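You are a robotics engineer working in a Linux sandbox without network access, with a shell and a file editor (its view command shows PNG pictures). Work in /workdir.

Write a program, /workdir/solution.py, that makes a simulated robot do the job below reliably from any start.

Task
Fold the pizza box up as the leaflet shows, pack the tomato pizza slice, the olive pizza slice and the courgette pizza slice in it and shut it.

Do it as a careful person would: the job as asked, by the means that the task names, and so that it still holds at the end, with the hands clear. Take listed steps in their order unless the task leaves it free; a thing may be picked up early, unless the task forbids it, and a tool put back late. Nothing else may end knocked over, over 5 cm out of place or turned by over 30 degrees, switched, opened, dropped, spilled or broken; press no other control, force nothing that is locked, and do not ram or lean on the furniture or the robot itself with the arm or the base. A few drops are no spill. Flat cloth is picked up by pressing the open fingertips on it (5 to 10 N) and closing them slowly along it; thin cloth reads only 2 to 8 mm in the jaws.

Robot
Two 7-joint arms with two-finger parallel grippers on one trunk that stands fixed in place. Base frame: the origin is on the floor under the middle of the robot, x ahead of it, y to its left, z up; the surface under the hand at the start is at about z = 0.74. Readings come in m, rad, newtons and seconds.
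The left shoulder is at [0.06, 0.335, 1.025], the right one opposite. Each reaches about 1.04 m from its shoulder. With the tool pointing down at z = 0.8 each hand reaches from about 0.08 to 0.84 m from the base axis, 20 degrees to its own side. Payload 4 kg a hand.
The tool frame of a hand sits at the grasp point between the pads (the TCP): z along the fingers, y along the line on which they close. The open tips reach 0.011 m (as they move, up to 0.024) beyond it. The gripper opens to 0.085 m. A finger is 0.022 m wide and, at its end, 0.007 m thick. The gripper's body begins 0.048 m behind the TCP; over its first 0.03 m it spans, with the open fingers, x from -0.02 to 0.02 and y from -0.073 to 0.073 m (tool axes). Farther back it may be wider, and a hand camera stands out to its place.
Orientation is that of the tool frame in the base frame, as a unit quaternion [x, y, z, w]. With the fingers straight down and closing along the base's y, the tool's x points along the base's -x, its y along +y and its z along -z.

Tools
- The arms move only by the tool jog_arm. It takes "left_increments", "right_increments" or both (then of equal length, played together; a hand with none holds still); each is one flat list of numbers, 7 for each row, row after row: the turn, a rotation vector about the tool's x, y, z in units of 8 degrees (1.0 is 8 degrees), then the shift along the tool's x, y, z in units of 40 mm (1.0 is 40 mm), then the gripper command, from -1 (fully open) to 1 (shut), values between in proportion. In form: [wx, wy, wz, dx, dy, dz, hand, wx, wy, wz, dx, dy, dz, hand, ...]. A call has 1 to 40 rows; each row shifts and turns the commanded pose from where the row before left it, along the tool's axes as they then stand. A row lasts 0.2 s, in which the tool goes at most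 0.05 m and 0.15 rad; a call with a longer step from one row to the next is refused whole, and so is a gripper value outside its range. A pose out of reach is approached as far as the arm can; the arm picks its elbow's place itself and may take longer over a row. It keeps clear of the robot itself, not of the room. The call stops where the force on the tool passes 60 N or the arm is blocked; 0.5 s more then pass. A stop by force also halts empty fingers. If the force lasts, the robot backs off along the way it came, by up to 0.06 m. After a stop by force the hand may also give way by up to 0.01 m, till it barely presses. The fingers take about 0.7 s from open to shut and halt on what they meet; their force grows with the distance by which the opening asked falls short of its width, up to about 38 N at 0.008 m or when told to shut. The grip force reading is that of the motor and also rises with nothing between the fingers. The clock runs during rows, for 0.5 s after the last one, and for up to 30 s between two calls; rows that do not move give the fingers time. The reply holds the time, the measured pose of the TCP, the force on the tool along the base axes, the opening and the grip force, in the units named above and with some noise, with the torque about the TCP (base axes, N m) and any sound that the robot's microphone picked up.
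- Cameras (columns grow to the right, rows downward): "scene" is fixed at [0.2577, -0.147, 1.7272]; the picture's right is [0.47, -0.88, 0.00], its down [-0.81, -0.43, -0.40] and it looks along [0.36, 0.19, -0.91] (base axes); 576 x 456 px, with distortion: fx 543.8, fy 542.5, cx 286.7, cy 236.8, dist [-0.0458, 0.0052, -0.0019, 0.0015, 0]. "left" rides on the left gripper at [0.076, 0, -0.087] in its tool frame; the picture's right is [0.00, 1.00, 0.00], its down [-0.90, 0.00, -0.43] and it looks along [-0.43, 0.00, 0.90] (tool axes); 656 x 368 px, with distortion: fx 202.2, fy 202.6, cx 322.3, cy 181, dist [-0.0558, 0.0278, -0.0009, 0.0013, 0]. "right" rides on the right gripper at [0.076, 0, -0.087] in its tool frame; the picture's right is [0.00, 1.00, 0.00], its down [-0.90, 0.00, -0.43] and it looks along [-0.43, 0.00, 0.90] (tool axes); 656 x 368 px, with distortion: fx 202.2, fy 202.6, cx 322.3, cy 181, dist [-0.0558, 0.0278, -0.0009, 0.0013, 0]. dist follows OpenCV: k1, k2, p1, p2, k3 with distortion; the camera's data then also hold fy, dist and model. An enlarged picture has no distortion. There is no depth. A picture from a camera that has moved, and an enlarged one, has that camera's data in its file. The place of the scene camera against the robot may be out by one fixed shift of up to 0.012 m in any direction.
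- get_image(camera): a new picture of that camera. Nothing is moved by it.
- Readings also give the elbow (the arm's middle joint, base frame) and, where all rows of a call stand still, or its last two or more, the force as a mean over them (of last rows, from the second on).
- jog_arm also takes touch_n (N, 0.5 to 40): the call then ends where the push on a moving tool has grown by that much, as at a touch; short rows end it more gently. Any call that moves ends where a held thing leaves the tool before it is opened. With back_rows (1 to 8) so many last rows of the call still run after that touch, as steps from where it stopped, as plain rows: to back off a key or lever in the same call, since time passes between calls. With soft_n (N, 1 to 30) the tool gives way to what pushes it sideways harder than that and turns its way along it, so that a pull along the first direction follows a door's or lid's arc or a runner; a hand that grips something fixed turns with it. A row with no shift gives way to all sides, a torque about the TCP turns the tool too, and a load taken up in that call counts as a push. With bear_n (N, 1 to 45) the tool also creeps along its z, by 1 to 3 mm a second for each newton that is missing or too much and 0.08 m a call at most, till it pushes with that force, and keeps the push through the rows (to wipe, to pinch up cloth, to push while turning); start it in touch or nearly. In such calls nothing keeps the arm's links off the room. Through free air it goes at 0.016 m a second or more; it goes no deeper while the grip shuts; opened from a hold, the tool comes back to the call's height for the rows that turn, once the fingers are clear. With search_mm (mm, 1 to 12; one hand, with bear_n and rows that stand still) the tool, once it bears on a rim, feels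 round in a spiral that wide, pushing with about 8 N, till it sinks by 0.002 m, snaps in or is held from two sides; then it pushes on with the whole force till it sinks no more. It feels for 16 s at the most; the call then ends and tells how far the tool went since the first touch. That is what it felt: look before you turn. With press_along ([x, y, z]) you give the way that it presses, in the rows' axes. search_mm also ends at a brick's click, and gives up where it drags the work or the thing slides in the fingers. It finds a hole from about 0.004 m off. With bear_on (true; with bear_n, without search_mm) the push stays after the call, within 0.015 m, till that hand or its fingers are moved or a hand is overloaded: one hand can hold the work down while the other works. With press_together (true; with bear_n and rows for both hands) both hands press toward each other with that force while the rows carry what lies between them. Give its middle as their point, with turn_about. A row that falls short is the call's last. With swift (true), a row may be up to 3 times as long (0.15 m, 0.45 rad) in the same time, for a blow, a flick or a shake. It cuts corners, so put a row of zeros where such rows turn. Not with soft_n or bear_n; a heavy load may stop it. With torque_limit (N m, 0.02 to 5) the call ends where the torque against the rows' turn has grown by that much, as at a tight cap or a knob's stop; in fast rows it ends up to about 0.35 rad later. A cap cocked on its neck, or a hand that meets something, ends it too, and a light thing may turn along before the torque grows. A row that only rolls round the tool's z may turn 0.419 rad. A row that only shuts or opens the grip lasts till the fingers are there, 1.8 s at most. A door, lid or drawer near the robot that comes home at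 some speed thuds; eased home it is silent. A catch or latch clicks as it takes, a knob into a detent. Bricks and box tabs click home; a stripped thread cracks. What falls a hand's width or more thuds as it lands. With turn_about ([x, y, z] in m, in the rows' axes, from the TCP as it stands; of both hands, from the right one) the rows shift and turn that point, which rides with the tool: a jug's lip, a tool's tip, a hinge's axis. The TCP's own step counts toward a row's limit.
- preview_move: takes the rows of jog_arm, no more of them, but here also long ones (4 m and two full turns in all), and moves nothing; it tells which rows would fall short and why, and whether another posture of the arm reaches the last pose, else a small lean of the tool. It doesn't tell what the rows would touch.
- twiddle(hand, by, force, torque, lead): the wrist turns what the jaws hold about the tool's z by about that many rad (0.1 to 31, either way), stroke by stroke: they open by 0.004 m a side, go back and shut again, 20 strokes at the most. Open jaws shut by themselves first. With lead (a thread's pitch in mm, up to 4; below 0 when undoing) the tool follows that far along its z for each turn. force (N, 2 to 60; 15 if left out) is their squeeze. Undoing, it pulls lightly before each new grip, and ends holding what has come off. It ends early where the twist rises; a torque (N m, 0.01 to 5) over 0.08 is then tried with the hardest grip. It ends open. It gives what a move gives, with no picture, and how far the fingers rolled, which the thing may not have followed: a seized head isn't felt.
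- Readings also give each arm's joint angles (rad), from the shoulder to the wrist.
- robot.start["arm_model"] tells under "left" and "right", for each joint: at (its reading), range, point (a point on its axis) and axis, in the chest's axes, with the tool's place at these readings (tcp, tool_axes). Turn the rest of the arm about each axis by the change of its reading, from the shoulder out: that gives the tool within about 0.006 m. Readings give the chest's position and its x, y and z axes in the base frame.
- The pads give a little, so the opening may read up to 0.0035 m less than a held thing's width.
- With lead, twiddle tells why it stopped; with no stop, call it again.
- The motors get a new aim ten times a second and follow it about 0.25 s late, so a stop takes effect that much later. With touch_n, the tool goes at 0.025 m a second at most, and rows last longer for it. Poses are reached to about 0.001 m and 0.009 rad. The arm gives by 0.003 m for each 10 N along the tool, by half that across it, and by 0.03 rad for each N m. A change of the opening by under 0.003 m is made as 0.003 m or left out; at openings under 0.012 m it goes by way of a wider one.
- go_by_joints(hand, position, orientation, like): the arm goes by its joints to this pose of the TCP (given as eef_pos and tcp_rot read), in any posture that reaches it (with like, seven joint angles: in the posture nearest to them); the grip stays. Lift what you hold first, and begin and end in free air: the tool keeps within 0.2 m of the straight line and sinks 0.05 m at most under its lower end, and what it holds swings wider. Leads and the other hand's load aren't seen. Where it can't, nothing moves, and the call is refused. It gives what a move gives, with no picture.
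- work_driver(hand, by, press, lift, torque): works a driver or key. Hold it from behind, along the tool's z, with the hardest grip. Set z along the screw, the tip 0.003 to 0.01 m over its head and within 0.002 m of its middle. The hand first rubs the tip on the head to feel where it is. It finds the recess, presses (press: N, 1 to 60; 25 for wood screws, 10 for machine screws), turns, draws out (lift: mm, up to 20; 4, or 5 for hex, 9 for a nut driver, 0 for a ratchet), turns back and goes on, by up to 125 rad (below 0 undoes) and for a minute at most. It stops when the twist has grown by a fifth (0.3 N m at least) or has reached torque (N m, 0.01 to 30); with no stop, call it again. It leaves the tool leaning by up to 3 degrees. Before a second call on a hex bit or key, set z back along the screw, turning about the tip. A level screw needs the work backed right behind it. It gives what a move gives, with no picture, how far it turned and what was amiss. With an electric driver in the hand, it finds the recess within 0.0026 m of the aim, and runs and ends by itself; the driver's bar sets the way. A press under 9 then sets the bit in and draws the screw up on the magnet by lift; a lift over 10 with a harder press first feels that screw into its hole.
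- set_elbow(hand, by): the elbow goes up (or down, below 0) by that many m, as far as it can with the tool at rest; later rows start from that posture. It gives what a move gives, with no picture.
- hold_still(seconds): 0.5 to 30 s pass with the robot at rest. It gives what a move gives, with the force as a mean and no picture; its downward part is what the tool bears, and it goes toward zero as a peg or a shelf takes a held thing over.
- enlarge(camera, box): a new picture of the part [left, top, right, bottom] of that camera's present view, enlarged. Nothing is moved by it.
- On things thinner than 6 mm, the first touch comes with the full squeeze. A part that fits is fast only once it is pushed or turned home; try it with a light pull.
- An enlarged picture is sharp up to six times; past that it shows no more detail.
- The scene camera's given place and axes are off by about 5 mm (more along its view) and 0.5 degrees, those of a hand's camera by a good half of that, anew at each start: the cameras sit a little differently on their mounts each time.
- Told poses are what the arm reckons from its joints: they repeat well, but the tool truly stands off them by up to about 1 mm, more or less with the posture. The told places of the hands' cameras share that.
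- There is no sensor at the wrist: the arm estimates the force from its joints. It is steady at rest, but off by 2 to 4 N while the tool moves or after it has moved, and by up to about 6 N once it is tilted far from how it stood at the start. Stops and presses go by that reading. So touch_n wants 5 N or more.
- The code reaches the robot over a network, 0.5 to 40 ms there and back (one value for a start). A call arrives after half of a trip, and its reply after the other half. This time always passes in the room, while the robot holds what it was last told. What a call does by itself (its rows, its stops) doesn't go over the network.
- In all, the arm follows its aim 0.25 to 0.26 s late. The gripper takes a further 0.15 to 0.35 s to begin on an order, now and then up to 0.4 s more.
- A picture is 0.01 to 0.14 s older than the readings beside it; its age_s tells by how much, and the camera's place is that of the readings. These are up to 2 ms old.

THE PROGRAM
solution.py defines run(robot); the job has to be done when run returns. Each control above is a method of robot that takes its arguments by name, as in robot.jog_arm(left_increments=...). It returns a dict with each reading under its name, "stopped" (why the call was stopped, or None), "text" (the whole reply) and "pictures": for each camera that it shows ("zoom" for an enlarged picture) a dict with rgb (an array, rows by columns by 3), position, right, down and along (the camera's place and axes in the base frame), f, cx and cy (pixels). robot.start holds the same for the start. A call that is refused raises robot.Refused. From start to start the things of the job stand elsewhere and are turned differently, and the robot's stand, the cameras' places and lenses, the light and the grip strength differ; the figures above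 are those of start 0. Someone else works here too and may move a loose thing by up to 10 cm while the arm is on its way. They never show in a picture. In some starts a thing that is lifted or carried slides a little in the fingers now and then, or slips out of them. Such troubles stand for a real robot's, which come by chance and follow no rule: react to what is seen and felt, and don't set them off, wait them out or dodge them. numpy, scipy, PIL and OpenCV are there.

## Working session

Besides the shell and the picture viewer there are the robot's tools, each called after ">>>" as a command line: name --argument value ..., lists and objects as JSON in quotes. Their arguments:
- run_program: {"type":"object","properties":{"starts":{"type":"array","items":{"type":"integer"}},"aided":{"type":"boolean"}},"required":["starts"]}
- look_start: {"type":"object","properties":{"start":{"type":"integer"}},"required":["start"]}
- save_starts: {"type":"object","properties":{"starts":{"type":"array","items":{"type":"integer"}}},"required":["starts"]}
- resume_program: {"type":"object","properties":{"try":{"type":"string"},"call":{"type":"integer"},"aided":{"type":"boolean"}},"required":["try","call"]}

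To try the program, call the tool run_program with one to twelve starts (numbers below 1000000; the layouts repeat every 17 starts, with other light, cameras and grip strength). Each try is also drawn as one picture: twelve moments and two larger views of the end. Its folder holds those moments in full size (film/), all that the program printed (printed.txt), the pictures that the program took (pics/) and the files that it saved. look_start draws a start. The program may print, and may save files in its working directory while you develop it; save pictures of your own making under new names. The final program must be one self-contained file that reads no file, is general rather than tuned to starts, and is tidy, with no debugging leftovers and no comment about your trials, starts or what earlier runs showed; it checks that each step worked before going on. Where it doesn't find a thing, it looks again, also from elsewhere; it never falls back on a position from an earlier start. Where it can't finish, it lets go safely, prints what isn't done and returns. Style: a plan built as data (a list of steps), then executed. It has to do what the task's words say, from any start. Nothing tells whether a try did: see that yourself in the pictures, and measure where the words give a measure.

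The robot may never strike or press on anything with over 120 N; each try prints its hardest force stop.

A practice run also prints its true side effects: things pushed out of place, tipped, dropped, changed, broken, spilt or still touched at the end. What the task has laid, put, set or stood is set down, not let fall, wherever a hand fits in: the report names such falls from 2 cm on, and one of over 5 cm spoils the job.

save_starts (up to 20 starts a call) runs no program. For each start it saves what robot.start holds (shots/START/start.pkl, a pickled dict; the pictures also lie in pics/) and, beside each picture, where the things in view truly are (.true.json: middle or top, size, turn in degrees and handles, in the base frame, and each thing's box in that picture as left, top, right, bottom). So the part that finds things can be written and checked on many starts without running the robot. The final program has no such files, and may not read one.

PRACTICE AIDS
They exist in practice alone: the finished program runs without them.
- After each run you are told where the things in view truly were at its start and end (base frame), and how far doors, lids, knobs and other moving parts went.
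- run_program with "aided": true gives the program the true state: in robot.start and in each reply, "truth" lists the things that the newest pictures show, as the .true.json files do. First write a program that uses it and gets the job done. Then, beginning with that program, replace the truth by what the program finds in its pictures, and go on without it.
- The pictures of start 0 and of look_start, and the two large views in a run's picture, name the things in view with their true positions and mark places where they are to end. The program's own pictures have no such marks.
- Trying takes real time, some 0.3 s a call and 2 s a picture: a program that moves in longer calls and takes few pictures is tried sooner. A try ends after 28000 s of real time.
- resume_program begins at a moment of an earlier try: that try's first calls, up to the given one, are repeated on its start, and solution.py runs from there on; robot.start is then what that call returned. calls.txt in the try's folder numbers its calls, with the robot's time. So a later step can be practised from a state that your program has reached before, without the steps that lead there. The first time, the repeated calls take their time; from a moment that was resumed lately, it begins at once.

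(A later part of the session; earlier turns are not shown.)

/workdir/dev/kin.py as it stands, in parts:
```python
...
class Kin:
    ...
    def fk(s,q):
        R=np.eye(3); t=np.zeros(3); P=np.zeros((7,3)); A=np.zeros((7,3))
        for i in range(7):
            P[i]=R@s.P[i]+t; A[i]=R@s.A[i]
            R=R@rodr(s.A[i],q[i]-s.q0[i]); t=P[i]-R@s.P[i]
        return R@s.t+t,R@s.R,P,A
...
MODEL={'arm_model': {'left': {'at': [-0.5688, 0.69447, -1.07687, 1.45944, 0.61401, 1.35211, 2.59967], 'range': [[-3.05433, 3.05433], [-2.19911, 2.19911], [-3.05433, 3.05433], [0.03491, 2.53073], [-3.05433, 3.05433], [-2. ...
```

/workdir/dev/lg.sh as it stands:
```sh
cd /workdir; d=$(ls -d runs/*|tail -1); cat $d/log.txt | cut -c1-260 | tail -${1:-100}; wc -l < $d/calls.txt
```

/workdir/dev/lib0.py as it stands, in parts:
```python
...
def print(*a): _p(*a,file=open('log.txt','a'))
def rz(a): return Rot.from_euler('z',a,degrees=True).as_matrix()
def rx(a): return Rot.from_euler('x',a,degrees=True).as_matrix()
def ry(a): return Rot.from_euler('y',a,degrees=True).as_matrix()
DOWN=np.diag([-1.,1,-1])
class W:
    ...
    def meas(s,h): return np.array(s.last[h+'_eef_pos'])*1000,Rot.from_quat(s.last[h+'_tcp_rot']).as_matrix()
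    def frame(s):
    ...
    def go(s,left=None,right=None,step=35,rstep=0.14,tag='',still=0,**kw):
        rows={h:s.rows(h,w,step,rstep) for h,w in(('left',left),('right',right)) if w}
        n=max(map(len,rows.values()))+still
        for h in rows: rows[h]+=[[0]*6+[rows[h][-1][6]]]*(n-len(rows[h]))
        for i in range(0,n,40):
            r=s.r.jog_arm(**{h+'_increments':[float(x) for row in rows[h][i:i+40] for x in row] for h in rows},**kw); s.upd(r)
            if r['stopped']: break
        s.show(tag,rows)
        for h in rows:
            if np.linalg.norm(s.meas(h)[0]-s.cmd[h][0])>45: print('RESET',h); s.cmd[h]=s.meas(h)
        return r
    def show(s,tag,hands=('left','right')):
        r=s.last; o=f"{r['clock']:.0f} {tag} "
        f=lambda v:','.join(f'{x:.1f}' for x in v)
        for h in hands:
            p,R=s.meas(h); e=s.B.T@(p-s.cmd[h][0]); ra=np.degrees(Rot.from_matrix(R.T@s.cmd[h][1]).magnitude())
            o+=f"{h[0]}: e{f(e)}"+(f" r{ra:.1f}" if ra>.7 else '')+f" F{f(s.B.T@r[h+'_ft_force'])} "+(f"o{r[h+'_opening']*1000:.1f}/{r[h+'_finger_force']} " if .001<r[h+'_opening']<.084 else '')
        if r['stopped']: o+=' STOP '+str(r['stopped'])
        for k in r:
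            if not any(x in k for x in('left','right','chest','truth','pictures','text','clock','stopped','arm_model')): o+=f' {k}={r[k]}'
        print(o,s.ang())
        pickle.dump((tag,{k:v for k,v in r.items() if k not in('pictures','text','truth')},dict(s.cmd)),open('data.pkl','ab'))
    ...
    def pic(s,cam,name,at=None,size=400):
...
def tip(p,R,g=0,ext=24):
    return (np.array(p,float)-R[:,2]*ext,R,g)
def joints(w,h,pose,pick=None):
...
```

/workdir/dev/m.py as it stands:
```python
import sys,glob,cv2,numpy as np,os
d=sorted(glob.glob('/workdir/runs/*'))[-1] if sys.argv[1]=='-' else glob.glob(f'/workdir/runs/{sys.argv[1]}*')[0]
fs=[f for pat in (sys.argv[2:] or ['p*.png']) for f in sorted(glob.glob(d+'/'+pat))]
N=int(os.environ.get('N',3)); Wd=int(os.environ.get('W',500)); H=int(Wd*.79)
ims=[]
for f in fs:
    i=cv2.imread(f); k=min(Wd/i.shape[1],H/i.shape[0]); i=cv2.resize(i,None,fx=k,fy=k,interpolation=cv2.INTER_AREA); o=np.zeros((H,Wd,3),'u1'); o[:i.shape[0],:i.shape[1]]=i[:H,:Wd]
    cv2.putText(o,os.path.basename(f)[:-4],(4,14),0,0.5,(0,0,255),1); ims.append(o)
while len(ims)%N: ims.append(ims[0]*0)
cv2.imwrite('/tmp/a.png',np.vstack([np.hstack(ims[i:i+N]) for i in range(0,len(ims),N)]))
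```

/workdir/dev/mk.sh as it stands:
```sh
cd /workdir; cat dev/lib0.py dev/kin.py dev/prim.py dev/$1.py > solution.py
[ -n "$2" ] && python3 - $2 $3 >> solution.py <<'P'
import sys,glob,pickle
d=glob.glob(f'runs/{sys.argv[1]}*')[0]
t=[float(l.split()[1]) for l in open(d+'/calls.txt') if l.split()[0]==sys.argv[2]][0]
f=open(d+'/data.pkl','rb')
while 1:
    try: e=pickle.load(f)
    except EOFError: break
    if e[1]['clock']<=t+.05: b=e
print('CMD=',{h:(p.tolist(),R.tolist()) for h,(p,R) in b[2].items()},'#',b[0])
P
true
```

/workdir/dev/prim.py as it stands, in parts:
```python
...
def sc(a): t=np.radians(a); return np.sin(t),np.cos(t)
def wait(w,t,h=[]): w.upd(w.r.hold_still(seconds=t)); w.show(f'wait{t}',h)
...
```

View /workdir/runs/031_start11/film.png

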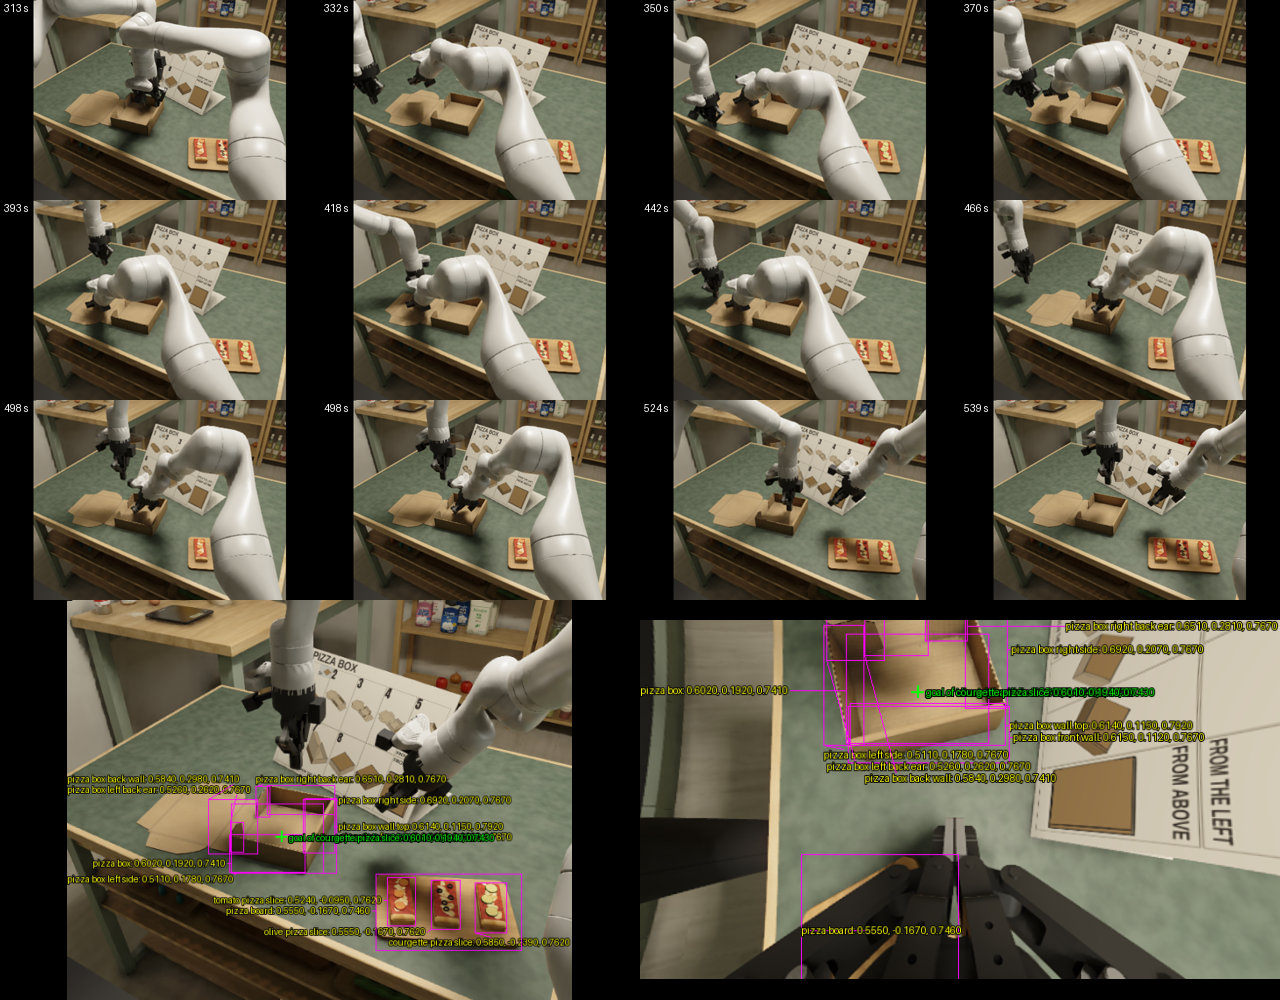

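```bash
cd /workdir
cat > /tmp/fit.py <<'P'
import glob,pickle,numpy as np
from scipy.spatial.transform import Rotation as Rot
from scipy.optimize import least_squares
exec(open('/workdir/dev/kin.py').read())
np.set_printoptions(precision=2,suppress=True,linewidth=200)
K={h:Kin(MODEL,h) for h in('left','right')}
D=[]
for f in sorted(glob.glob('/workdir/runs/0*/data.pkl')):
    if int(f.split('/')[3][:3]) in(15,17,24,31): continue
    fh=open(f,'rb')
    while 1:
        try: tag,r,cmd=pickle.load(fh)
        except EOFError: break
        for h in K:
            if h+'_mean force' not in r or r.get('stopped'): continue
            p=np.array(r[h+'_eef_pos'])*1000; R=Rot.from_quat(r[h+'_tcp_rot']).as_matrix()
            e=p-cmd[h][0]; a=Rot.from_matrix(R@cmd[h][1].T).as_rotvec()
            F=np.array(r[h+'_mean force'])
            if np.linalg.norm(e)<5 or np.linalg.norm(F)<6 or np.linalg.norm(e)>36: continue
            q=np.array(r[h+'_joint angles']); t,Q,P,A=K[h].fk(q)
            J=np.vstack([np.cross(A,t-P).T/1000,A.T])
            D.append((f.split('/')[3][:3],tag,h,e,a,F,np.array(r[h+'_ft_torque']),J,R))
print(len(D))
def C(x,J): 
    c=np.array([x[0],x[1],x[2],x[3],x[4],x[5],x[6]])/1000
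    return J@np.diag(c)@J.T
def res(x):
    o=[]
    for n,tag,h,e,a,F,T,J,R in D:
        tipv=R[:,2]*.024
        Cm=C(x,J); w=np.r_[F,np.cross(tipv,F)]
        d=Cm@w
        o+=list(d[:3]*1000-e)+list((d[3:]-a)*300)
    return np.array(o)
s=least_squares(res,np.ones(7)*2,loss='soft_l1',f_scale=2); print(s.x,np.std(res(s.x)))
seen=set()
for n,tag,h,e,a,F,T,J,R in D:
    if tag not in('h.even','h.press','p.in','z35','z23') or (n not in('019','030','025')): continue
    Cm=C(s.x,J); G=np.vstack([np.eye(3),np.cross(R[:,2]*.024,np.eye(3)).T]); M=Cm@G
    Fe=np.linalg.lstsq(M*np.array([1000]*3+[300]*3)[:,None],np.r_[e,a*300],rcond=None)[0]
    print(n,tag,h,'e',e,'F',F,'Fe',Fe,'dz',M[:3,2]*1000)
P
python3 /tmp/fit.py
```

```text
491
[  1.2    1.58   0.87   0.31   3.63   2.24 984.25] 2.209504204798602
019 h.press right e [ 2.69  1.98 27.78] F [-7.31 -8.54 31.02] Fe [-31.09 -40.45  47.56] dz [0.22 0.32 0.97]
019 h.even right e [ 5.56  6.12 27.78] F [-1.07 -0.17 28.98] Fe [-15.74 -20.55  38.87] dz [0.22 0.32 0.97]
019 p.in left e [-8.19 -0.26  2.2 ] F [-16.95  -1.06  10.22] Fe [-31.11   2.26  31.17] dz [ 0.15 -0.03  0.21]
019 p.in right e [14.26  6.17 27.88] F [10.9   8.01 25.12] Fe [10.78  3.16 26.91] dz [0.21 0.32 0.96]
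019 p.in left e [ 7.42 -0.24  3.  ] F [16.23 -3.21  0.34] Fe [23.88 -4.5  -6.66] dz [ 0.31 -0.04  0.77]
019 p.in right e [-3.24  6.07 27.88] F [-13.15  -3.41  33.36] Fe [-33.56 -34.86  46.24] dz [0.22 0.32 0.97]
019 h.press left e [ 0.54  0.14 19.45] F [-7.33  3.59 34.99] Fe [-24.99  15.61  55.54] dz [ 0.14 -0.12  0.45]
019 h.even left e [ 3.88 -1.06 19.55] F [-0.67  0.34 33.3 ] Fe [-14.27  10.1   50.75] dz [ 0.15 -0.12  0.45]
019 p.in left e [ 3.5   7.51 19.55] F [-4.82 12.31 34.11] Fe [-23.51  27.47  58.05] dz [ 0.15 -0.12  0.45]
019 p.in right e [ 0.81 -9.1   2.1 ] F [ -6.   -11.5    6.37] Fe [ -9.64 -17.04  11.08] dz [0.23 0.14 0.64]
025 z35 left e [ 0.97  0.81 19.54] F [-9.68  5.71 28.79] Fe [-22.24  10.25  39.71] dz [ 0.2  -0.16  0.66]
025 z35 right e [-2.37  7.04 12.62] F [-1.3   5.22 15.86] Fe [-12.36  -1.04  21.28] dz [0.31 0.18 0.79]
030 h.press right e [ 3.45  4.16 28.7 ] F [-6.32 -4.87 22.68] Fe [-19.04 -29.44  31.5 ] dz [0.36 0.37 1.48]
030 h.even right e [ 5.66  6.49 28.6 ] F [-2.44  1.03 20.37] Fe [ 0.54  1.92 18.77] dz [0.36 0.36 1.47]
030 p.in left e [-8.94 -1.77  2.3 ] F [-18.83  -2.8   12.  ] Fe [-24.85  -4.13  31.88] dz [0.11 0.03 0.17]
030 p.in right e [11.86  5.87 28.9 ] F [ 8.    5.44 17.37] Fe [23.65 31.52  6.01] dz [0.36 0.36 1.46]
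030 h.press right e [ 3.14  4.22 28.68] F [-5.54 -4.72 20.69] Fe [-25.52 -40.32  37.54] dz [0.34 0.4  1.44]
030 h.even right e [ 5.44  6.5  28.58] F [-0.74  0.22 20.01] Fe [-5.86 -9.02 23.84] dz [0.34 0.4  1.44]
030 p.in left e [9.49 1.34 4.96] F [18.74  1.97 -0.13] Fe [30.42  3.94 -7.94] dz [0.32 0.07 0.67]
030 p.in right e [-0.98  7.05 28.58] F [-10.8   -5.44  20.93] Fe [-29.83 -39.33  38.23] dz [0.34 0.4  1.45]
030 p.in left e [-0.99  8.61  1.9 ] F [ 0.83 11.51  2.15] Fe [ 0.19 12.16  0.95] dz [0.24 0.11 0.47]
030 p.in right e [ 7.86  1.48 28.58] F [-4.88 -7.51 23.66] Fe [-27.84 -52.62  41.13] dz [0.34 0.41 1.46]
```

```bash
cd /workdir; cat >> /tmp/fit.py <<'P'
print('----')
def M3(x,J,R):
    c=np.array([x[0],x[1],x[2],x[3],x[4],x[5],x[5]])/1000
    G=np.vstack([np.eye(3),np.cross(R[:,2]*.024,np.eye(3)).T])
    return (J@np.diag(c)@J.T@G)[:3]*1000+R@np.diag([x[6],x[6],x[7]])@R.T
def res2(x): return np.concatenate([np.linalg.solve(M3(x,J,R),e)-F for n,tag,h,e,a,F,T,J,R in D])
s=least_squares(res2,np.array([1,1,1,1,2,2,.1,.2]),loss='soft_l1',f_scale=2,bounds=(0,20)); print(s.x,np.std(res2(s.x)))
for n,tag,h,e,a,F,T,J,R in D:
    if tag not in('h.even','h.press','p.in','z35','z23') or (n not in('019','030','025')): continue
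    M=M3(s.x,J,R)
    print(n,tag,h,'e',e,'F',F,'Fe',np.linalg.solve(M,e),'dz',M[:,2])
P
python3 /tmp/fit.py | sed -n '/----/,$p'
```

```text
----
[1.12 1.1  0.88 1.07 4.11 3.07 0.   0.29] 1.6185303496844232
019 h.press right e [ 2.69  1.98 27.78] F [-7.31 -8.54 31.02] Fe [ -8.54 -10.12  32.87] dz [0.21 0.21 0.97]
019 h.even right e [ 5.56  6.12 27.78] F [-1.07 -0.17 28.98] Fe [-0.4  -0.1  28.92] dz [0.2  0.21 0.96]
019 p.in left e [-8.19 -0.26  2.2 ] F [-16.95  -1.06  10.22] Fe [-15.85  -0.5   10.59] dz [ 0.16 -0.05  0.46]
019 p.in right e [14.26  6.17 27.88] F [10.9   8.01 25.12] Fe [13.53  7.88 24.33] dz [0.2  0.21 0.96]
019 p.in left e [ 7.42 -0.24  3.  ] F [16.23 -3.21  0.34] Fe [14.45 -2.7  -1.55] dz [ 0.28 -0.02  0.87]
019 p.in right e [-3.24  6.07 27.88] F [-13.15  -3.41  33.36] Fe [-14.17  -8.02  33.67] dz [0.21 0.21 0.97]
019 h.press left e [ 0.54  0.14 19.45] F [-7.33  3.59 34.99] Fe [-7.51  3.12 34.52] dz [ 0.12 -0.03  0.59]
019 h.even left e [ 3.88 -1.06 19.55] F [-0.67  0.34 33.3 ] Fe [-0.4  -0.05 33.03] dz [ 0.12 -0.03  0.59]
019 p.in left e [ 3.5   7.51 19.55] F [-4.82 12.31 34.11] Fe [-4.91 11.75 34.5 ] dz [ 0.13 -0.03  0.59]
019 p.in right e [ 0.81 -9.1   2.1 ] F [ -6.   -11.5    6.37] Fe [ -5.61 -14.1    6.8 ] dz [0.21 0.12 0.77]
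025 z35 left e [ 0.97  0.81 19.54] F [-9.68  5.71 28.79] Fe [-10.69   5.09  28.78] dz [ 0.24 -0.1   0.79]
025 z35 right e [-2.37  7.04 12.62] F [-1.3   5.22 15.86] Fe [-4.13  5.09 14.9 ] dz [0.21 0.14 0.85]
030 h.press right e [ 3.45  4.16 28.7 ] F [-6.32 -4.87 22.68] Fe [-6.31 -5.01 23.13] dz [0.39 0.22 1.4 ]
030 h.even right e [ 5.66  6.49 28.6 ] F [-2.44  1.03 20.37] Fe [-1.32  2.37 20.49] dz [0.39 0.22 1.4 ]
030 p.in left e [-8.94 -1.77  2.3 ] F [-18.83  -2.8   12.  ] Fe [-16.33  -2.14  10.24] dz [0.12 0.01 0.43]
030 p.in right e [11.86  5.87 28.9 ] F [ 8.    5.44 17.37] Fe [ 5.85  6.33 18.22] dz [0.4  0.21 1.38]
030 h.press right e [ 3.14  4.22 28.68] F [-5.54 -4.72 20.69] Fe [-6.44 -7.41 23.58] dz [0.34 0.31 1.41]
030 h.even right e [ 5.44  6.5  28.58] F [-0.74  0.22 20.01] Fe [-1.74 -0.57 20.89] dz [0.34 0.3  1.41]
030 p.in left e [9.49 1.34 4.96] F [18.74  1.97 -0.13] Fe [17.05  1.58 -0.07] dz [0.27 0.06 0.81]
030 p.in right e [-0.98  7.05 28.58] F [-10.8   -5.44  20.93] Fe [-9.43 -4.36 23.53] dz [0.34 0.3  1.41]
030 p.in left e [-0.99  8.61  1.9 ] F [ 0.83 11.51  2.15] Fe [-1.5  10.69  1.58] dz [0.26 0.11 0.66]
030 p.in right e [ 7.86  1.48 28.58] F [-4.88 -7.51 23.66] Fe [-2.32 -9.62 22.71] dz [0.33 0.32 1.43]
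```

```bash
cd /workdir
cat >> dev/prim.py <<'P'
def comp(w,h):
    t,R,P,A=Kin(MODEL,h).fk(np.array(w.last[h+'_joint angles']))
    J=np.cross(A,t-P).T/1000; Jt=np.cross(A,t+R[:,2]*24-P).T/1000
    return w.B.T@(J@np.diag([1.12,1.1,.88,1.07,4.1,3.1,3.1])@Jt.T+.29*np.outer(R[:,2],R[:,2]))@w.B
def hold2(w,h,xy,R,F,z0):
    w.go(**{h:[tip([*xy,z0+10],R)]},tag='h.above',still=2)
    w.go(**{h:[tip([*xy,z0+1],R)]},step=5,tag='h.near')
    d=-comp(w,h)[:,2]; d/=np.linalg.norm(d)
    w.go(**{h:[tip([*xy,z0+1],R)]},still=10,tag='h.bear',bear_n=F,bear_on=True,press_along=[float(x) for x in R.T@d]); w.frame()
    print(w.last['text'][:300].split('clock')[0])
def unhold2(w,h,up=90):
    p,R=w.cmd[h]; p=w.B.T@(p-w.C); R=w.B.T@R
    d=comp(w,h)[:,2]; d/=d[2]
    w.go(**{h:[(p+d*45,R),(p+d*45+Z*(up-45),R)]},step=15,tag='unhold',still=1); w.cmd[h]=(w.meas(h)[0],w.cmd[h][1]); w.frame()
def lift2(w,h,O,u,L,R,F,A,half=11,Fz=3):
    O=np.array(O,float);u=np.array(u,float)
    T=lambda a,z:tip(O+u*(a+half)+Z*z,R)
    w.go(**{h:[T(L+8,90),T(L+8,8)]},tag='p.above')
    w.go(**{h:[T(L+8,-2)]},step=5,tag='p.down')
    C=comp(w,h)
    def P(a,f): s,c=sc(a); p=T(L*c,L*s); k=min(a/3,1); return (p[0]-C@(f*(u*c+Z*s)+Fz*(u*s-Z*c)*k+Z*4*(1-k)),R)
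    w.go(**{h:[P(0,F)]},step=5,tag='p.in',still=2)
    for B in (A[:len(A)//2],A[len(A)//2:]):
        w.go(**{h:[P(a,F) for a in B]},step=16,tag='p.lift',still=2)
    w.go(**{h:[P(A[-1]*.75,F*.5),P(A[-1]*.5,0),T(L+5,12),T(L+5,3)]},step=6,tag='p.rel',still=2)
    return T
def panel2(w,h,O,u,L,R,over,dw,F=15):
    T=lift2(w,h,O,u,L,R,F,list(range(2,20,2))+list(range(20,51,3)))
    w.go(**{h:[T(L*sc(a)[1]-2,max(3,L*sc(a)[0]-16)) for a in (20,30,40,50,60,70,80)]},step=8,tag='p.80',still=2)
    def Q(o,r=L-11): s,c=sc(o); return T(r*c+1.5*s,1.5+r*s-1.5*c)
    w.go(**{h:[Q(a) for a in list(range(80,over,12))+[over]]},step=12,tag=f'over{over}',still=2)
    wait(w,dw,['left','right'])
    w.go(**{h:[Q(a) for a in range(over,70,-12)]+[T(28,L-18)]},step=12,tag='back',still=2)
    w.go(**{h:[T(35,100)]},tag='p.up'); w.frame()
P
cat > dev/e21.py <<'P'
def run(robot):
    w=W(robot); w.frame()
    w.go(left=[tip([40,100,200],w.B.T@w.cmd['left'][1])],right=[tip([-30,-78,160],w.B.T@w.cmd['right'][1])],tag='up')
    joints(w,'left',tip([-170,260,130],DOWN))
    RH=rz(-25)@rx(48)@rz(-90)@DOWN
    joints(w,'right',tip([35,215,110],RH))
    hold2(w,'right',(35,215),RH,40,11)
    panel2(w,'left',[-87,215,0],[-1,0,0],43.5,DOWN,163,7)
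    unhold2(w,'right')
    RH=rz(-35)@rx(45)@rz(-90)@DOWN
    w.go(right=[tip([-10,215,40],RH)])
    hold2(w,'right',(-10,215),RH,40,11)
    w.go(left=[tip([-120,330,200],DOWN),tip([150,330,200],DOWN)],tag='cross'); w.frame()
    R=ry(-10)@rz(180)@DOWN
    joints(w,'left',tip([150,230,130],R))
    panel2(w,'left',[87,215,0],[1,0,0],43.5,R,160,7)
    R=rz(-90)@DOWN
    w.go(left=[tip([130,330,150],w.B.T@w.cmd['left'][1])])
    joints(w,'left',tip([-10,350,130],R))
    panel2(w,'left',[-10,285.5,0],[0,1,0],44,R,170,7)
    unhold2(w,'right',150)
    RH=rz(-15)@rx(32)@rz(-90)@DOWN
    w.go(right=[tip([0,25,130],RH)])
    hold2(w,'right',(0,25),RH,20,9)
    T=lift2(w,'left',[0,81.5,0],[0,1,0],205.5,R,7,list(range(1,8))+list(range(8,31,2)),Fz=1)
    def P(a,ch): s,c=sc(a); return T(ch*c,max(3,ch*s-16))
    w.go(left=[P(*a) for a in [(8,203),(12,202),(20,201),(30,200),(40,199),(50,198)]],step=10,tag='b50',still=2)
    w.go(left=[P(*a) for a in [(60,197),(70,197),(80,197),(90,197),(100,197)]],step=12,tag='b100',still=2)
    wait(w,7)
    w.go(left=[P(*a) for a in [(90,197),(80,197),(70,200),(60,210),(55,230)]],step=12,tag='rel',still=2)
    w.pic('scene','b',[0,60,100],500)
    w.go(left=[P(*a) for a in [(60,200),(70,197),(80,197),(90,197)]],step=12,tag='b90',still=2)
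    def Q(l,r,d=0): s,c=sc(l); return tip([0,81.5-r*s+(1.5-d)*c+11,52.6+r*c+(1.5-d)*s],R)
    w.go(left=[Q(l,125) for l in (10,20,30,35)],step=12,tag='l35',still=2)
    unhold2(w,'right',45)
    w.go(right=[tip([-10,-100,110],RH),tip([-10,-200,110],RH)],tag='out')
    for L in ((45,55),(60,65),(70,),(75,),(80,),(85,),(90,)):
        w.go(left=[Q(l,125) for l in L],step=8,tag=f'l{L[-1]}',still=2)
        if L[-1] in(65,75): w.pic('scene','b',[0,0,50],350)
    for d in (3,7,12): w.go(left=[Q(90,125,d)],step=4,tag=f'd{d}',still=2)
    w.pic('scene','b',[0,0,50],350)
    wait(w,7)
    w.go(left=[Q(90,125,-10)],step=4,tag='up',still=2)
    w.go(left=[Q(90,125,-120)],step=8,tag='up',still=2)
    w.pic('scene','b',[0,0,50],350)
P
sh dev/mk.sh e21 029 126
```

```text
(no output)
```

>>> resume_program --try "029_start11" --call 126 --aided true

```text
start 11: the program ran to its end; ended at 547 s after 86 calls; force stops 0; side effects: none; picture: runs/032_start11/film.png
truly, at the start (base frame, m): pizza box middle [0.589, 0.226, 0.741], turned 0.0 degrees; tomato pizza slice middle [0.524, -0.095, 0.762], turned -154.0 degrees; pizza box inside top [0.589, 0.227, 0.743], turned 0.0 degrees; olive pizza slice middle [0.555, -0.167, 0.762], turned -160.0 degrees; courgette pizza slice middle [0.585, -0.239, 0.762], turned -160.0 degrees; pizza board middle [0.555, -0.167, 0.746], turned -157.0 degrees; pizza box back wall middle [0.589, 0.333, 0.741], turned to -0.0 degrees (shut 90.0, open 0.0); pizza box left back ear middle [0.472, 0.332, 0.741], turned to 0.0 degrees (shut 90.0, open 0.0); pizza box left side middle [0.472, 0.225, 0.741], turned to 0.0 degrees (shut 90.0, open 0.0); pizza box lid middle [0.588, 0.435, 0.741], turned to 0.0 degrees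 (shut 90.0, open 0.0); pizza box left lid wing middle [0.482, 0.438, 0.741], turned to 0.0 degrees (shut 90.0, open 0.0); pizza box right back ear middle [0.706, 0.333, 0.741], turned to 0.0 degrees (shut 90.0, open 0.0); pizza box right side middle [0.706, 0.226, 0.741], turned to 0.0 degrees (shut 90.0, open 0.0); pizza box right lid wing middle [0.695, 0.439, 0.741], turned to 0.0 degrees (shut 90.0, open 0.0); pizza box front wall middle [0.59, 0.118, 0.741], turned to -0.0 degrees (shut 90.0, open 0.0); pizza box left front ear middle [0.473, 0.118, 0.741], turned to -0.0 degrees (shut 90.0, open 0.0)
truly, at the end (base frame, m): pizza box middle [0.59, 0.172, 0.741], turned 8.0 degrees; tomato pizza slice middle [0.524, -0.095, 0.762], turned -154.0 degrees; pizza box inside top [0.589, 0.173, 0.743], turned 8.0 degrees; olive pizza slice middle [0.555, -0.167, 0.762], turned -160.0 degrees; courgette pizza slice middle [0.585, -0.239, 0.762], turned -160.0 degrees; pizza box wall top middle [0.6, 0.094, 0.792], turned to 93.2 degrees (shut 90.0, open 0.0); pizza box front wall middle [0.601, 0.091, 0.767], turned to 89.5 degrees (shut 90.0, open 0.0); pizza box inner wall middle [0.6, 0.098, 0.767], turned to 86.0 degrees (shut 90.0, open 0.0); pizza box right front ear middle [0.662, 0.102, 0.767], turned to 89.6 degrees (shut 90.0, open 0.0); pizza box left front ear middle [0.539, 0.085, 0.767], turned to 89.6 degrees (shut 90.0, open 0.0); pizza box right side middle [0.68, 0.184, 0.767], turned to 89.8 degrees (shut 90.0, open 0.0); pizza box right back ear middle [0.641, 0.259, 0.767], turned to 88.1 degrees (shut 90.0, open 0.0); pizza box left side middle [0.499, 0.159, 0.767], turned to 89.8 degrees (shut 90.0, open 0.0); pizza box left back ear middle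 [0.516, 0.243, 0.767], turned to 84.4 degrees (shut 90.0, open 0.0); pizza box back wall middle [0.575, 0.278, 0.742], turned to 0.0 degrees (shut 90.0, open 0.0); pizza board middle [0.555, -0.167, 0.746], turned -157.0 degrees
truly, parts that move: pizza box back wall turns from 90 (shut) to 0 (open) degrees: -0 at the start, -0.1 to -0 on the way, 0 at the end; pizza box left back ear turns from 90 (shut) to 0 (open) degrees: 0 at the start, 0 to 84.7 on the way, 84.4 at the end; pizza box left side turns from 90 (shut) to 0 (open) degrees: 0 at the start, 0 to 89.8 on the way, 89.8 at the end; pizza box lid turns from 90 (shut) to 0 (open) degrees: 0 at the start, 0 to 0.1 on the way, -0 at the end; pizza box left lid wing turns from 90 (shut) to 0 (open) degrees: 0 at the start, 0 to 1.3 on the way, 1.2 at the end; pizza box right back ear turns from 90 (shut) to 0 (open) degrees: 0 at the start, 0 to 88.3 on the way, 88.1 at the end; pizza box right side turns from 90 (shut) to 0 (open) degrees: 0 at the start, 0 to 89.8 on the way, 89.8 at the end; pizza box right lid wing turns from 90 (shut) to 0 (open) degrees: 0 at the start, 0 to 1.3 on the way, 1.2 at the end
```

```bash
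cd /workdir; sh dev/lg.sh | cut -c1-170; N=3 W=500 python3 dev/m.py -
```

```text
316 up l: e0.9,-0.7,0.1 F0.7,0.1,-0.9 r: e1.6,-1.0,0.0 F1.1,0.5,0.2  | fw=89.5 iw=85.8 lbe=84.7 lfe=89.6 ls=89.8 rbe=88.3 rfe=89.6 rs=89.8 wt=93.3 box=594,209,9.0,0
326 joints l: e-0.2,-0.2,0.1 F1.0,0.2,-0.8  | 
333 joints r: e0.1,0.2,-0.2 F1.0,3.3,-1.6  | 
335 h.above r: e0.3,0.8,0.1 F0.1,2.4,-2.0  | 
336 h.near r: e0.6,0.4,0.6 F-0.2,1.0,-1.9  | 
339 h.bear r: e-1.3,-0.6,-2.0 r4.0 F-1.2,2.3,0.7  STOP stopped in row 11 (right hand): the arm was blocked; the commanded pose is now the measured one stops so far=1 | bo

341 p.above l: e-0.4,-0.7,0.4 F0.2,0.5,-0.3  stops so far=1 | 
342 p.down l: e-0.3,-0.1,2.2 F0.4,-0.2,4.6  stops so far=1 | 
344 p.in l: e-2.0,-0.8,0.1 F-4.4,0.3,0.4  stops so far=1 | iw=85.9 lbe=84.6 box=599,209,8.0,0
346 p.lift l: e-0.7,-0.3,0.2 F0.1,-0.6,-1.3  stops so far=1 | llw=1.3
349 p.lift l: e-0.4,-1.1,0.6 F0.5,-0.6,-0.7  stops so far=1 | 
352 p.rel l: e-0.6,-0.4,0.9 F0.1,0.6,-0.1  stops so far=1 | 
354 p.80 l: e-0.6,-0.5,0.8 F0.4,0.3,-1.0  stops so far=1 | 
357 over163 l: e-0.3,-1.1,0.5 F1.0,0.0,-0.3  stops so far=1 | 
364 wait7 l: e-0.3,-1.1,0.7 F0.9,0.1,-0.3 r: e0.4,-0.7,-1.9 r4.2 F2.9,1.9,1.9  stops so far=1 | 
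367 back l: e0.0,-1.3,1.0 F0.3,-0.4,-0.9  stops so far=1 | 
368 p.up l: e-0.2,-0.2,0.9 F1.0,0.0,-0.4  stops so far=1 | 
371 unhold r: e-5.9,-4.8,-2.7 r4.1 F0.5,0.9,-2.2  stops so far=1 | 
372  r: e3.5,2.8,-3.9 r4.1 F0.1,1.3,-1.8  stops so far=1 | 
374 h.above r: e4.4,4.2,-2.2 r4.1 F-0.7,3.0,-2.9  stops so far=1 | 
376 h.near r: e4.7,4.5,-2.2 r4.1 F-0.9,1.2,-1.7  stops so far=1 | 
379 h.bear r: e3.7,3.9,-2.8 r8.0 F-0.1,1.3,3.2  STOP stopped in row 11 (right hand): the arm was blocked; the commanded pose is now the measured one stops so far=2 | box=

383 cross l: e-0.9,-1.1,1.4 F0.4,-0.3,-0.1  stops so far=2 | 
400 joints l: e0.2,-0.1,0.4 F0.2,-0.3,-1.5  stops so far=2 | 
402 p.above l: e0.5,0.3,0.6 F-0.4,-0.6,0.5  stops so far=2 | 
403 p.down l: e0.2,0.4,3.9 F-2.8,0.4,6.4  stops so far=2 | 
405 p.in l: e7.5,0.6,9.7 r1.3 F9.8,0.6,9.3  stops so far=2 | box=598,210,8.0,0
408 p.lift l: e0.1,-0.1,-0.4 F0.1,-0.0,0.1  stops so far=2 | rlw=1.3 box=592,209,8.0,0
410 p.lift l: e-0.3,0.5,-0.0 F-0.2,0.1,-0.3  stops so far=2 | 
413 p.rel l: e-0.3,-0.2,0.1 F0.0,-0.4,0.5  stops so far=2 | 
416 p.80 l: e-0.3,0.2,-0.2 F0.0,-0.4,-0.3  stops so far=2 | rlw=1.2
418 over160 l: e-0.0,0.2,-0.4 F1.3,0.3,0.8  stops so far=2 | 
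426 wait7 l: e0.1,0.1,-0.4 F1.4,0.3,0.8 r: e3.4,4.9,-3.1 r8.0 F-1.0,2.5,2.2  stops so far=2 | 
429 back l: e0.2,-0.3,-0.5 F-0.0,0.4,-1.2  stops so far=2 | 
430 p.up l: e-0.7,-0.1,0.5 F0.5,0.7,-0.6  stops so far=2 | box=593,209,8.0,0
431  l: e0.4,0.2,0.7 F0.3,-0.0,0.3  stops so far=2 | 
435 joints l: e0.2,-0.1,0.2 F1.2,-0.3,0.3  stops so far=2 | 
436 p.above l: e0.3,-0.2,-0.7 F1.5,-0.4,-0.7  stops so far=2 | 
437 p.down l: e-0.1,0.1,1.7 F0.5,-0.9,2.7  stops so far=2 | 
439 p.in l: e1.8,5.4,3.7 F2.1,6.8,4.0  stops so far=2 | box=596,206,9.0,0
442 p.lift l: e0.4,0.1,0.6 F0.7,0.4,-1.0  stops so far=2 | lf=1.2 box=598,203,9.0,0
445 p.lift l: e0.6,0.4,0.4 F1.0,0.2,0.1  stops so far=2 | 
447 p.rel l: e0.5,0.4,0.4 F0.5,-0.2,-0.2  stops so far=2 | 
450 p.80 l: e0.5,0.8,0.8 F0.5,-0.5,-0.7  stops so far=2 | 
453 over170 l: e0.4,0.2,0.5 F1.0,-0.5,-0.4  stops so far=2 | 
460 wait7 l: e0.5,0.2,0.6 F1.3,-0.4,-0.3 r: e5.6,2.9,-3.0 r8.1 F1.1,0.4,2.8  stops so far=2 | 
463 back l: e0.2,0.2,0.6 F0.6,0.1,-0.9  stops so far=2 | llw=1.2
464 p.up l: e0.6,0.3,0.9 F0.5,-0.5,-0.3  stops so far=2 | 
468 unhold r: e-9.5,-10.5,-3.5 r8.0 F-0.1,4.5,-2.0  stops so far=2 | 
470  r: e-0.1,2.8,-17.2 r7.8 F-0.8,1.7,-0.4  stops so far=2 | 
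472 h.above r: e12.1,14.0,-11.1 r8.1 F-0.7,0.8,6.3  stops so far=2 | box=599,204,9.0,0
472 h.near r: e13.8,15.1,-2.5 r8.5 F-6.0,-0.9,15.9  stops so far=2 | box=600,206,9.0,0
475 h.bear r: e13.8,15.2,-2.6 r8.9 F-6.2,-1.5,22.0  stops so far=2 | box=601,206,9.0,0

476 p.above l: e0.5,-0.0,1.5 F1.2,0.1,-0.3  stops so far=2 | 
477 p.down l: e1.1,-0.2,4.8 F0.1,-0.3,6.0  stops so far=2 | lf=0
479 p.in l: e1.8,3.4,5.5 F1.3,4.0,6.7  stops so far=2 | 
482 p.lift l: e0.6,0.1,1.0 F0.8,-0.0,-2.4  stops so far=2 | rbe=88.2
484 p.lift l: e-0.4,0.2,0.9 F-0.2,0.1,-1.4  stops so far=2 | 
489 p.rel l: e-0.1,0.1,1.4 F0.7,-1.3,1.1  stops so far=2 | box=601,207,9.0,0
494 b50 l: e0.4,0.0,0.8 F1.0,-0.8,-0.4  stops so far=2 | wt=93.2
498 b100 l: e0.0,-0.3,0.5 F0.0,0.3,-0.2  stops so far=2 | 
506 wait7  stops so far=2 | iw=86.0
510 rel l: e0.4,0.1,1.4 F1.2,-1.4,-0.1  stops so far=2 | 
513 b90 l: e0.1,-0.6,1.2 F0.9,0.5,-0.4  stops so far=2 | box=602,207,9.0,0
515 l35 l: e2.7,4.8,13.3 r0.9 F-2.6,8.1,18.7  stops so far=2 | 
517 unhold r: e-1.5,4.6,-47.2 r7.6 F-1.7,-2.5,-11.1  stops so far=2 | box=602,200,9.0,0
RESET right
519 out r: e4.2,6.3,26.4 r1.3 F-0.6,2.2,-0.4  stops so far=2 | lbe=84.4 rbe=88.1 box=590,172,8.0,0
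522 l55 l: e0.3,0.4,0.7 F1.3,-0.7,-0.1  stops so far=2 | 
523 l65 l: e0.4,-0.2,0.6 F1.2,0.5,0.4  stops so far=2 | 
524 l70 l: e0.6,0.2,1.1 F-0.1,-0.3,0.2  stops so far=2 | 
526 l75 l: e0.6,0.2,0.3 F0.1,-1.2,-0.2  stops so far=2 | 
527 l80 l: e0.4,0.3,0.4 F1.1,-0.6,-0.8  stops so far=2 | 
528 l85 l: e0.4,-0.5,0.4 F0.2,-0.7,-0.8  stops so far=2 | 
530 l90 l: e0.8,0.1,0.9 F1.5,-0.7,0.4  stops so far=2 | 
531 d3 l: e0.5,0.3,1.0 F1.4,-0.8,-0.2  stops so far=2 | 
532 d7 l: e0.3,0.4,0.9 F0.8,-0.2,-0.2  stops so far=2 | 
533 d12 l: e0.8,0.2,0.5 F0.0,0.3,-0.4  stops so far=2 | 
541 wait7  stops so far=2 | 
543 up l: e0.5,0.2,1.1 F1.0,-0.6,-0.7  stops so far=2 | 
547 up l: e0.3,0.1,1.3 F0.1,-1.0,-1.3  stops so far=2 | 
212
```

View /tmp/a.png

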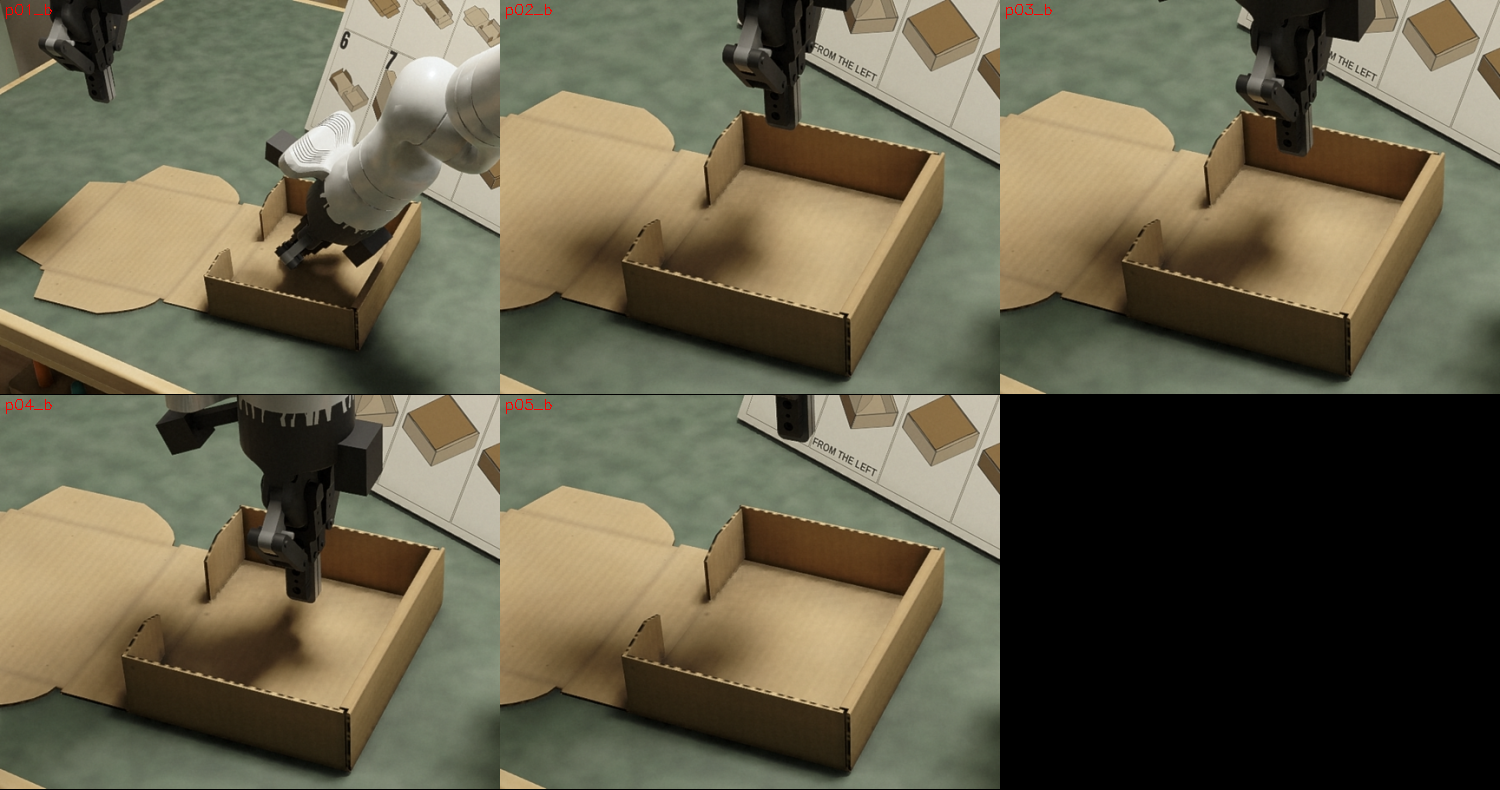

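```bash
cd /workdir
python3 - <<'P'
s=open('/workdir/dev/lib0.py').read()
s=s.replace("        s.show(tag,rows)\n","        s.show(tag,rows)\n        if r['stopped'] and not getattr(s,'lenient',0): raise SystemError('stop')\n")
s=s.replace("'text','clock','stopped','arm_model'","'text','clock','stop','arm_model'")
open('/workdir/dev/lib0.py','w').write(s)
P
cat > dev/e22.py <<'P'
def run(robot):
    w=W(robot); w.frame()
    w.go(left=[tip([40,100,200],w.B.T@w.cmd['left'][1])],right=[tip([-30,-78,160],w.B.T@w.cmd['right'][1])],tag='up')
    joints(w,'left',tip([-170,260,130],DOWN))
    RH=rz(-25)@rx(48)@rz(-90)@DOWN
    joints(w,'right',tip([35,215,110],RH))
    hold2(w,'right',(35,215),RH,25,11)
    A=list(range(2,20,2))+list(range(20,51,3))
    for F in (7,9,11):
        lift2(w,'left',[-87,215,0],[-1,0,0],43.5,DOWN,F,A); w.show('',['right']); w.frame()
        if w.T['pizza box left lid wing']['now']>12: break
    p,R=w.cmd['right']; p=w.B.T@(p-w.C)
    d=-comp(w,'right')[:,2]; d/=np.linalg.norm(d)
    for F in (28,31,34,37):
        w.go(right=[(p,RH)],still=10,tag=f'bear{F}',bear_n=F,bear_on=True,press_along=[float(x) for x in RH.T@d])
        w.go(left=[tip([-170,215,30+F],DOWN)],tag='l'); w.show('',['right'])
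P
sh dev/mk.sh e22 029 126
```

```text
(no output)
```

>>> resume_program --try "029_start11" --call 126 --aided true

```text
start 11: the program crashed; ended at 339 s after 6 calls; force stops 0; side effects: pizza box lid is still touched; picture: runs/033_start11/film.png
truly, at the start (base frame, m): pizza box middle [0.589, 0.226, 0.741], turned 0.0 degrees; tomato pizza slice middle [0.524, -0.095, 0.762], turned -154.0 degrees; pizza box inside top [0.589, 0.227, 0.743], turned 0.0 degrees; olive pizza slice middle [0.555, -0.167, 0.762], turned -160.0 degrees; courgette pizza slice middle [0.585, -0.239, 0.762], turned -160.0 degrees; pizza board middle [0.555, -0.167, 0.746], turned -157.0 degrees; pizza box back wall middle [0.589, 0.333, 0.741], turned to -0.0 degrees (shut 90.0, open 0.0); pizza box left back ear middle [0.472, 0.332, 0.741], turned to 0.0 degrees (shut 90.0, open 0.0); pizza box left side middle [0.472, 0.225, 0.741], turned to 0.0 degrees (shut 90.0, open 0.0); pizza box lid middle [0.588, 0.435, 0.741], turned to 0.0 degrees (shut 90.0, open 0.0); pizza box left lid wing middle [0.482, 0.438, 0.741], turned to 0.0 degrees (shut 90.0, open 0.0); pizza box right back ear middle [0.706, 0.333, 0.741], turned to 0.0 degrees (shut 90.0, open 0.0); pizza box right side middle [0.706, 0.226, 0.741], turned to 0.0 degrees (shut 90.0, open 0.0); pizza box right lid wing middle [0.695, 0.439, 0.741], turned to 0.0 degrees (shut 90.0, open 0.0); pizza box front wall middle [0.59, 0.118, 0.741], turned to -0.0 degrees (shut 90.0, open 0.0); pizza box left front ear middle [0.473, 0.118, 0.741], turned to -0.0 degrees (shut 90.0, open 0.0)
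truly, at the end (base frame, m): pizza box middle [0.594, 0.209, 0.742], turned 9.0 degrees; tomato pizza slice middle [0.524, -0.095, 0.762], turned -154.0 degrees; pizza box inside top [0.594, 0.21, 0.743], turned 9.0 degrees; olive pizza slice middle [0.555, -0.167, 0.762], turned -160.0 degrees; courgette pizza slice middle [0.585, -0.239, 0.762], turned -160.0 degrees; pizza box lid middle [0.563, 0.415, 0.741], turned to 0.1 degrees (shut 90.0, open 0.0); pizza box right lid wing middle [0.668, 0.435, 0.742], turned to 0.1 degrees (shut 90.0, open 0.0); pizza box back wall middle [0.578, 0.315, 0.742], turned to -0.1 degrees (shut 90.0, open 0.0); pizza box lid flap middle [0.548, 0.512, 0.742], turned to 0.0 degrees (shut 90.0, open 0.0); pizza box right back ear middle [0.645, 0.296, 0.767], turned to 88.3 degrees (shut 90.0, open 0.0); pizza box left lid wing middle [0.457, 0.402, 0.742], turned to 0.1 degrees (shut 90.0, open 0.0); pizza box left back ear middle [0.52, 0.279, 0.767], turned to 84.7 degrees (shut 90.0, open 0.0); pizza box right side middle [0.685, 0.223, 0.767], turned to 89.8 degrees (shut 90.0, open 0.0); pizza box left side middle [0.504, 0.195, 0.767], turned to 89.8 degrees (shut 90.0, open 0.0); pizza box inner wall middle [0.606, 0.135, 0.767], turned to 85.8 degrees (shut 90.0, open 0.0); pizza box right front ear middle [0.668, 0.141, 0.767], turned to 89.6 degrees (shut 90.0, open 0.0)
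truly, parts that move: pizza box back wall turns from 90 (shut) to 0 (open) degrees: -0 at the start, -0.1 to -0 on the way, -0.1 at the end; pizza box left back ear turns from 90 (shut) to 0 (open) degrees: 0 at the start, 0 to 84.7 on the way, 84.7 at the end; pizza box left side turns from 90 (shut) to 0 (open) degrees: 0 at the start, 0 to 89.8 on the way, 89.8 at the end; pizza box lid turns from 90 (shut) to 0 (open) degrees: 0 at the start, 0 to 0.1 on the way, 0.1 at the end; pizza box left lid wing turns from 90 (shut) to 0 (open) degrees: 0 at the start, 0 to 0.1 on the way, 0.1 at the end; pizza box right back ear turns from 90 (shut) to 0 (open) degrees: 0 at the start, 0 to 88.3 on the way, 88.3 at the end; pizza box right side turns from 90 (shut) to 0 (open) degrees: 0 at the start, 0 to 89.8 on the way, 89.8 at the end; pizza box right lid wing turns from 90 (shut) to 0 (open) degrees: 0 at the start, 0 to 0.1 on the way, 0.1 at the end
Traceback (most recent call last):
  File "solution.py", line 258, in run
    hold2(w,'right',(35,215),RH,25,11)
    ~~~~~^^^^^^^^^^^^^^^^^^^^^^^^^^^^^
  File "solution.py", line 226, in hold2
    w.go(**{h:[tip([*xy,z0+1],R)]},still=10,tag='h.bear',bear_n=F,bear_on=True,press_along=[float(x) for x in R.T@d]); w.frame()
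    ~~~~^^^^^^^^^^^^^^^^^^^^^^^^^^^^^^^^^^^^^^^^^^^^^^^^^^^^^^^^^^^^^^^^^^^^^^^^^^^^^^^^^^^^^^^^^^^^^^^^^^^^^^^^^^^^^
  File "solution.py", line 50, in go
    if r['stopped'] and not getattr(s,'lenient',0): raise SystemError('stop')
                                                    ^^^^^^^^^^^^^^^^^^^^^^^^^
SystemError: stop
```

```bash
cd /workdir; sh dev/lg.sh | cut -c1-170 | tail -n +5
```

```text
336 h.near r: e0.6,0.4,0.6 F-0.2,1.0,-1.9  | 
339 h.bear r: e-1.4,-0.7,-1.8 r2.8 F0.6,2.7,1.0  STOP stopped in row 11 (right hand): the arm was blocked; the commanded pose is now the measured one | 
132
```

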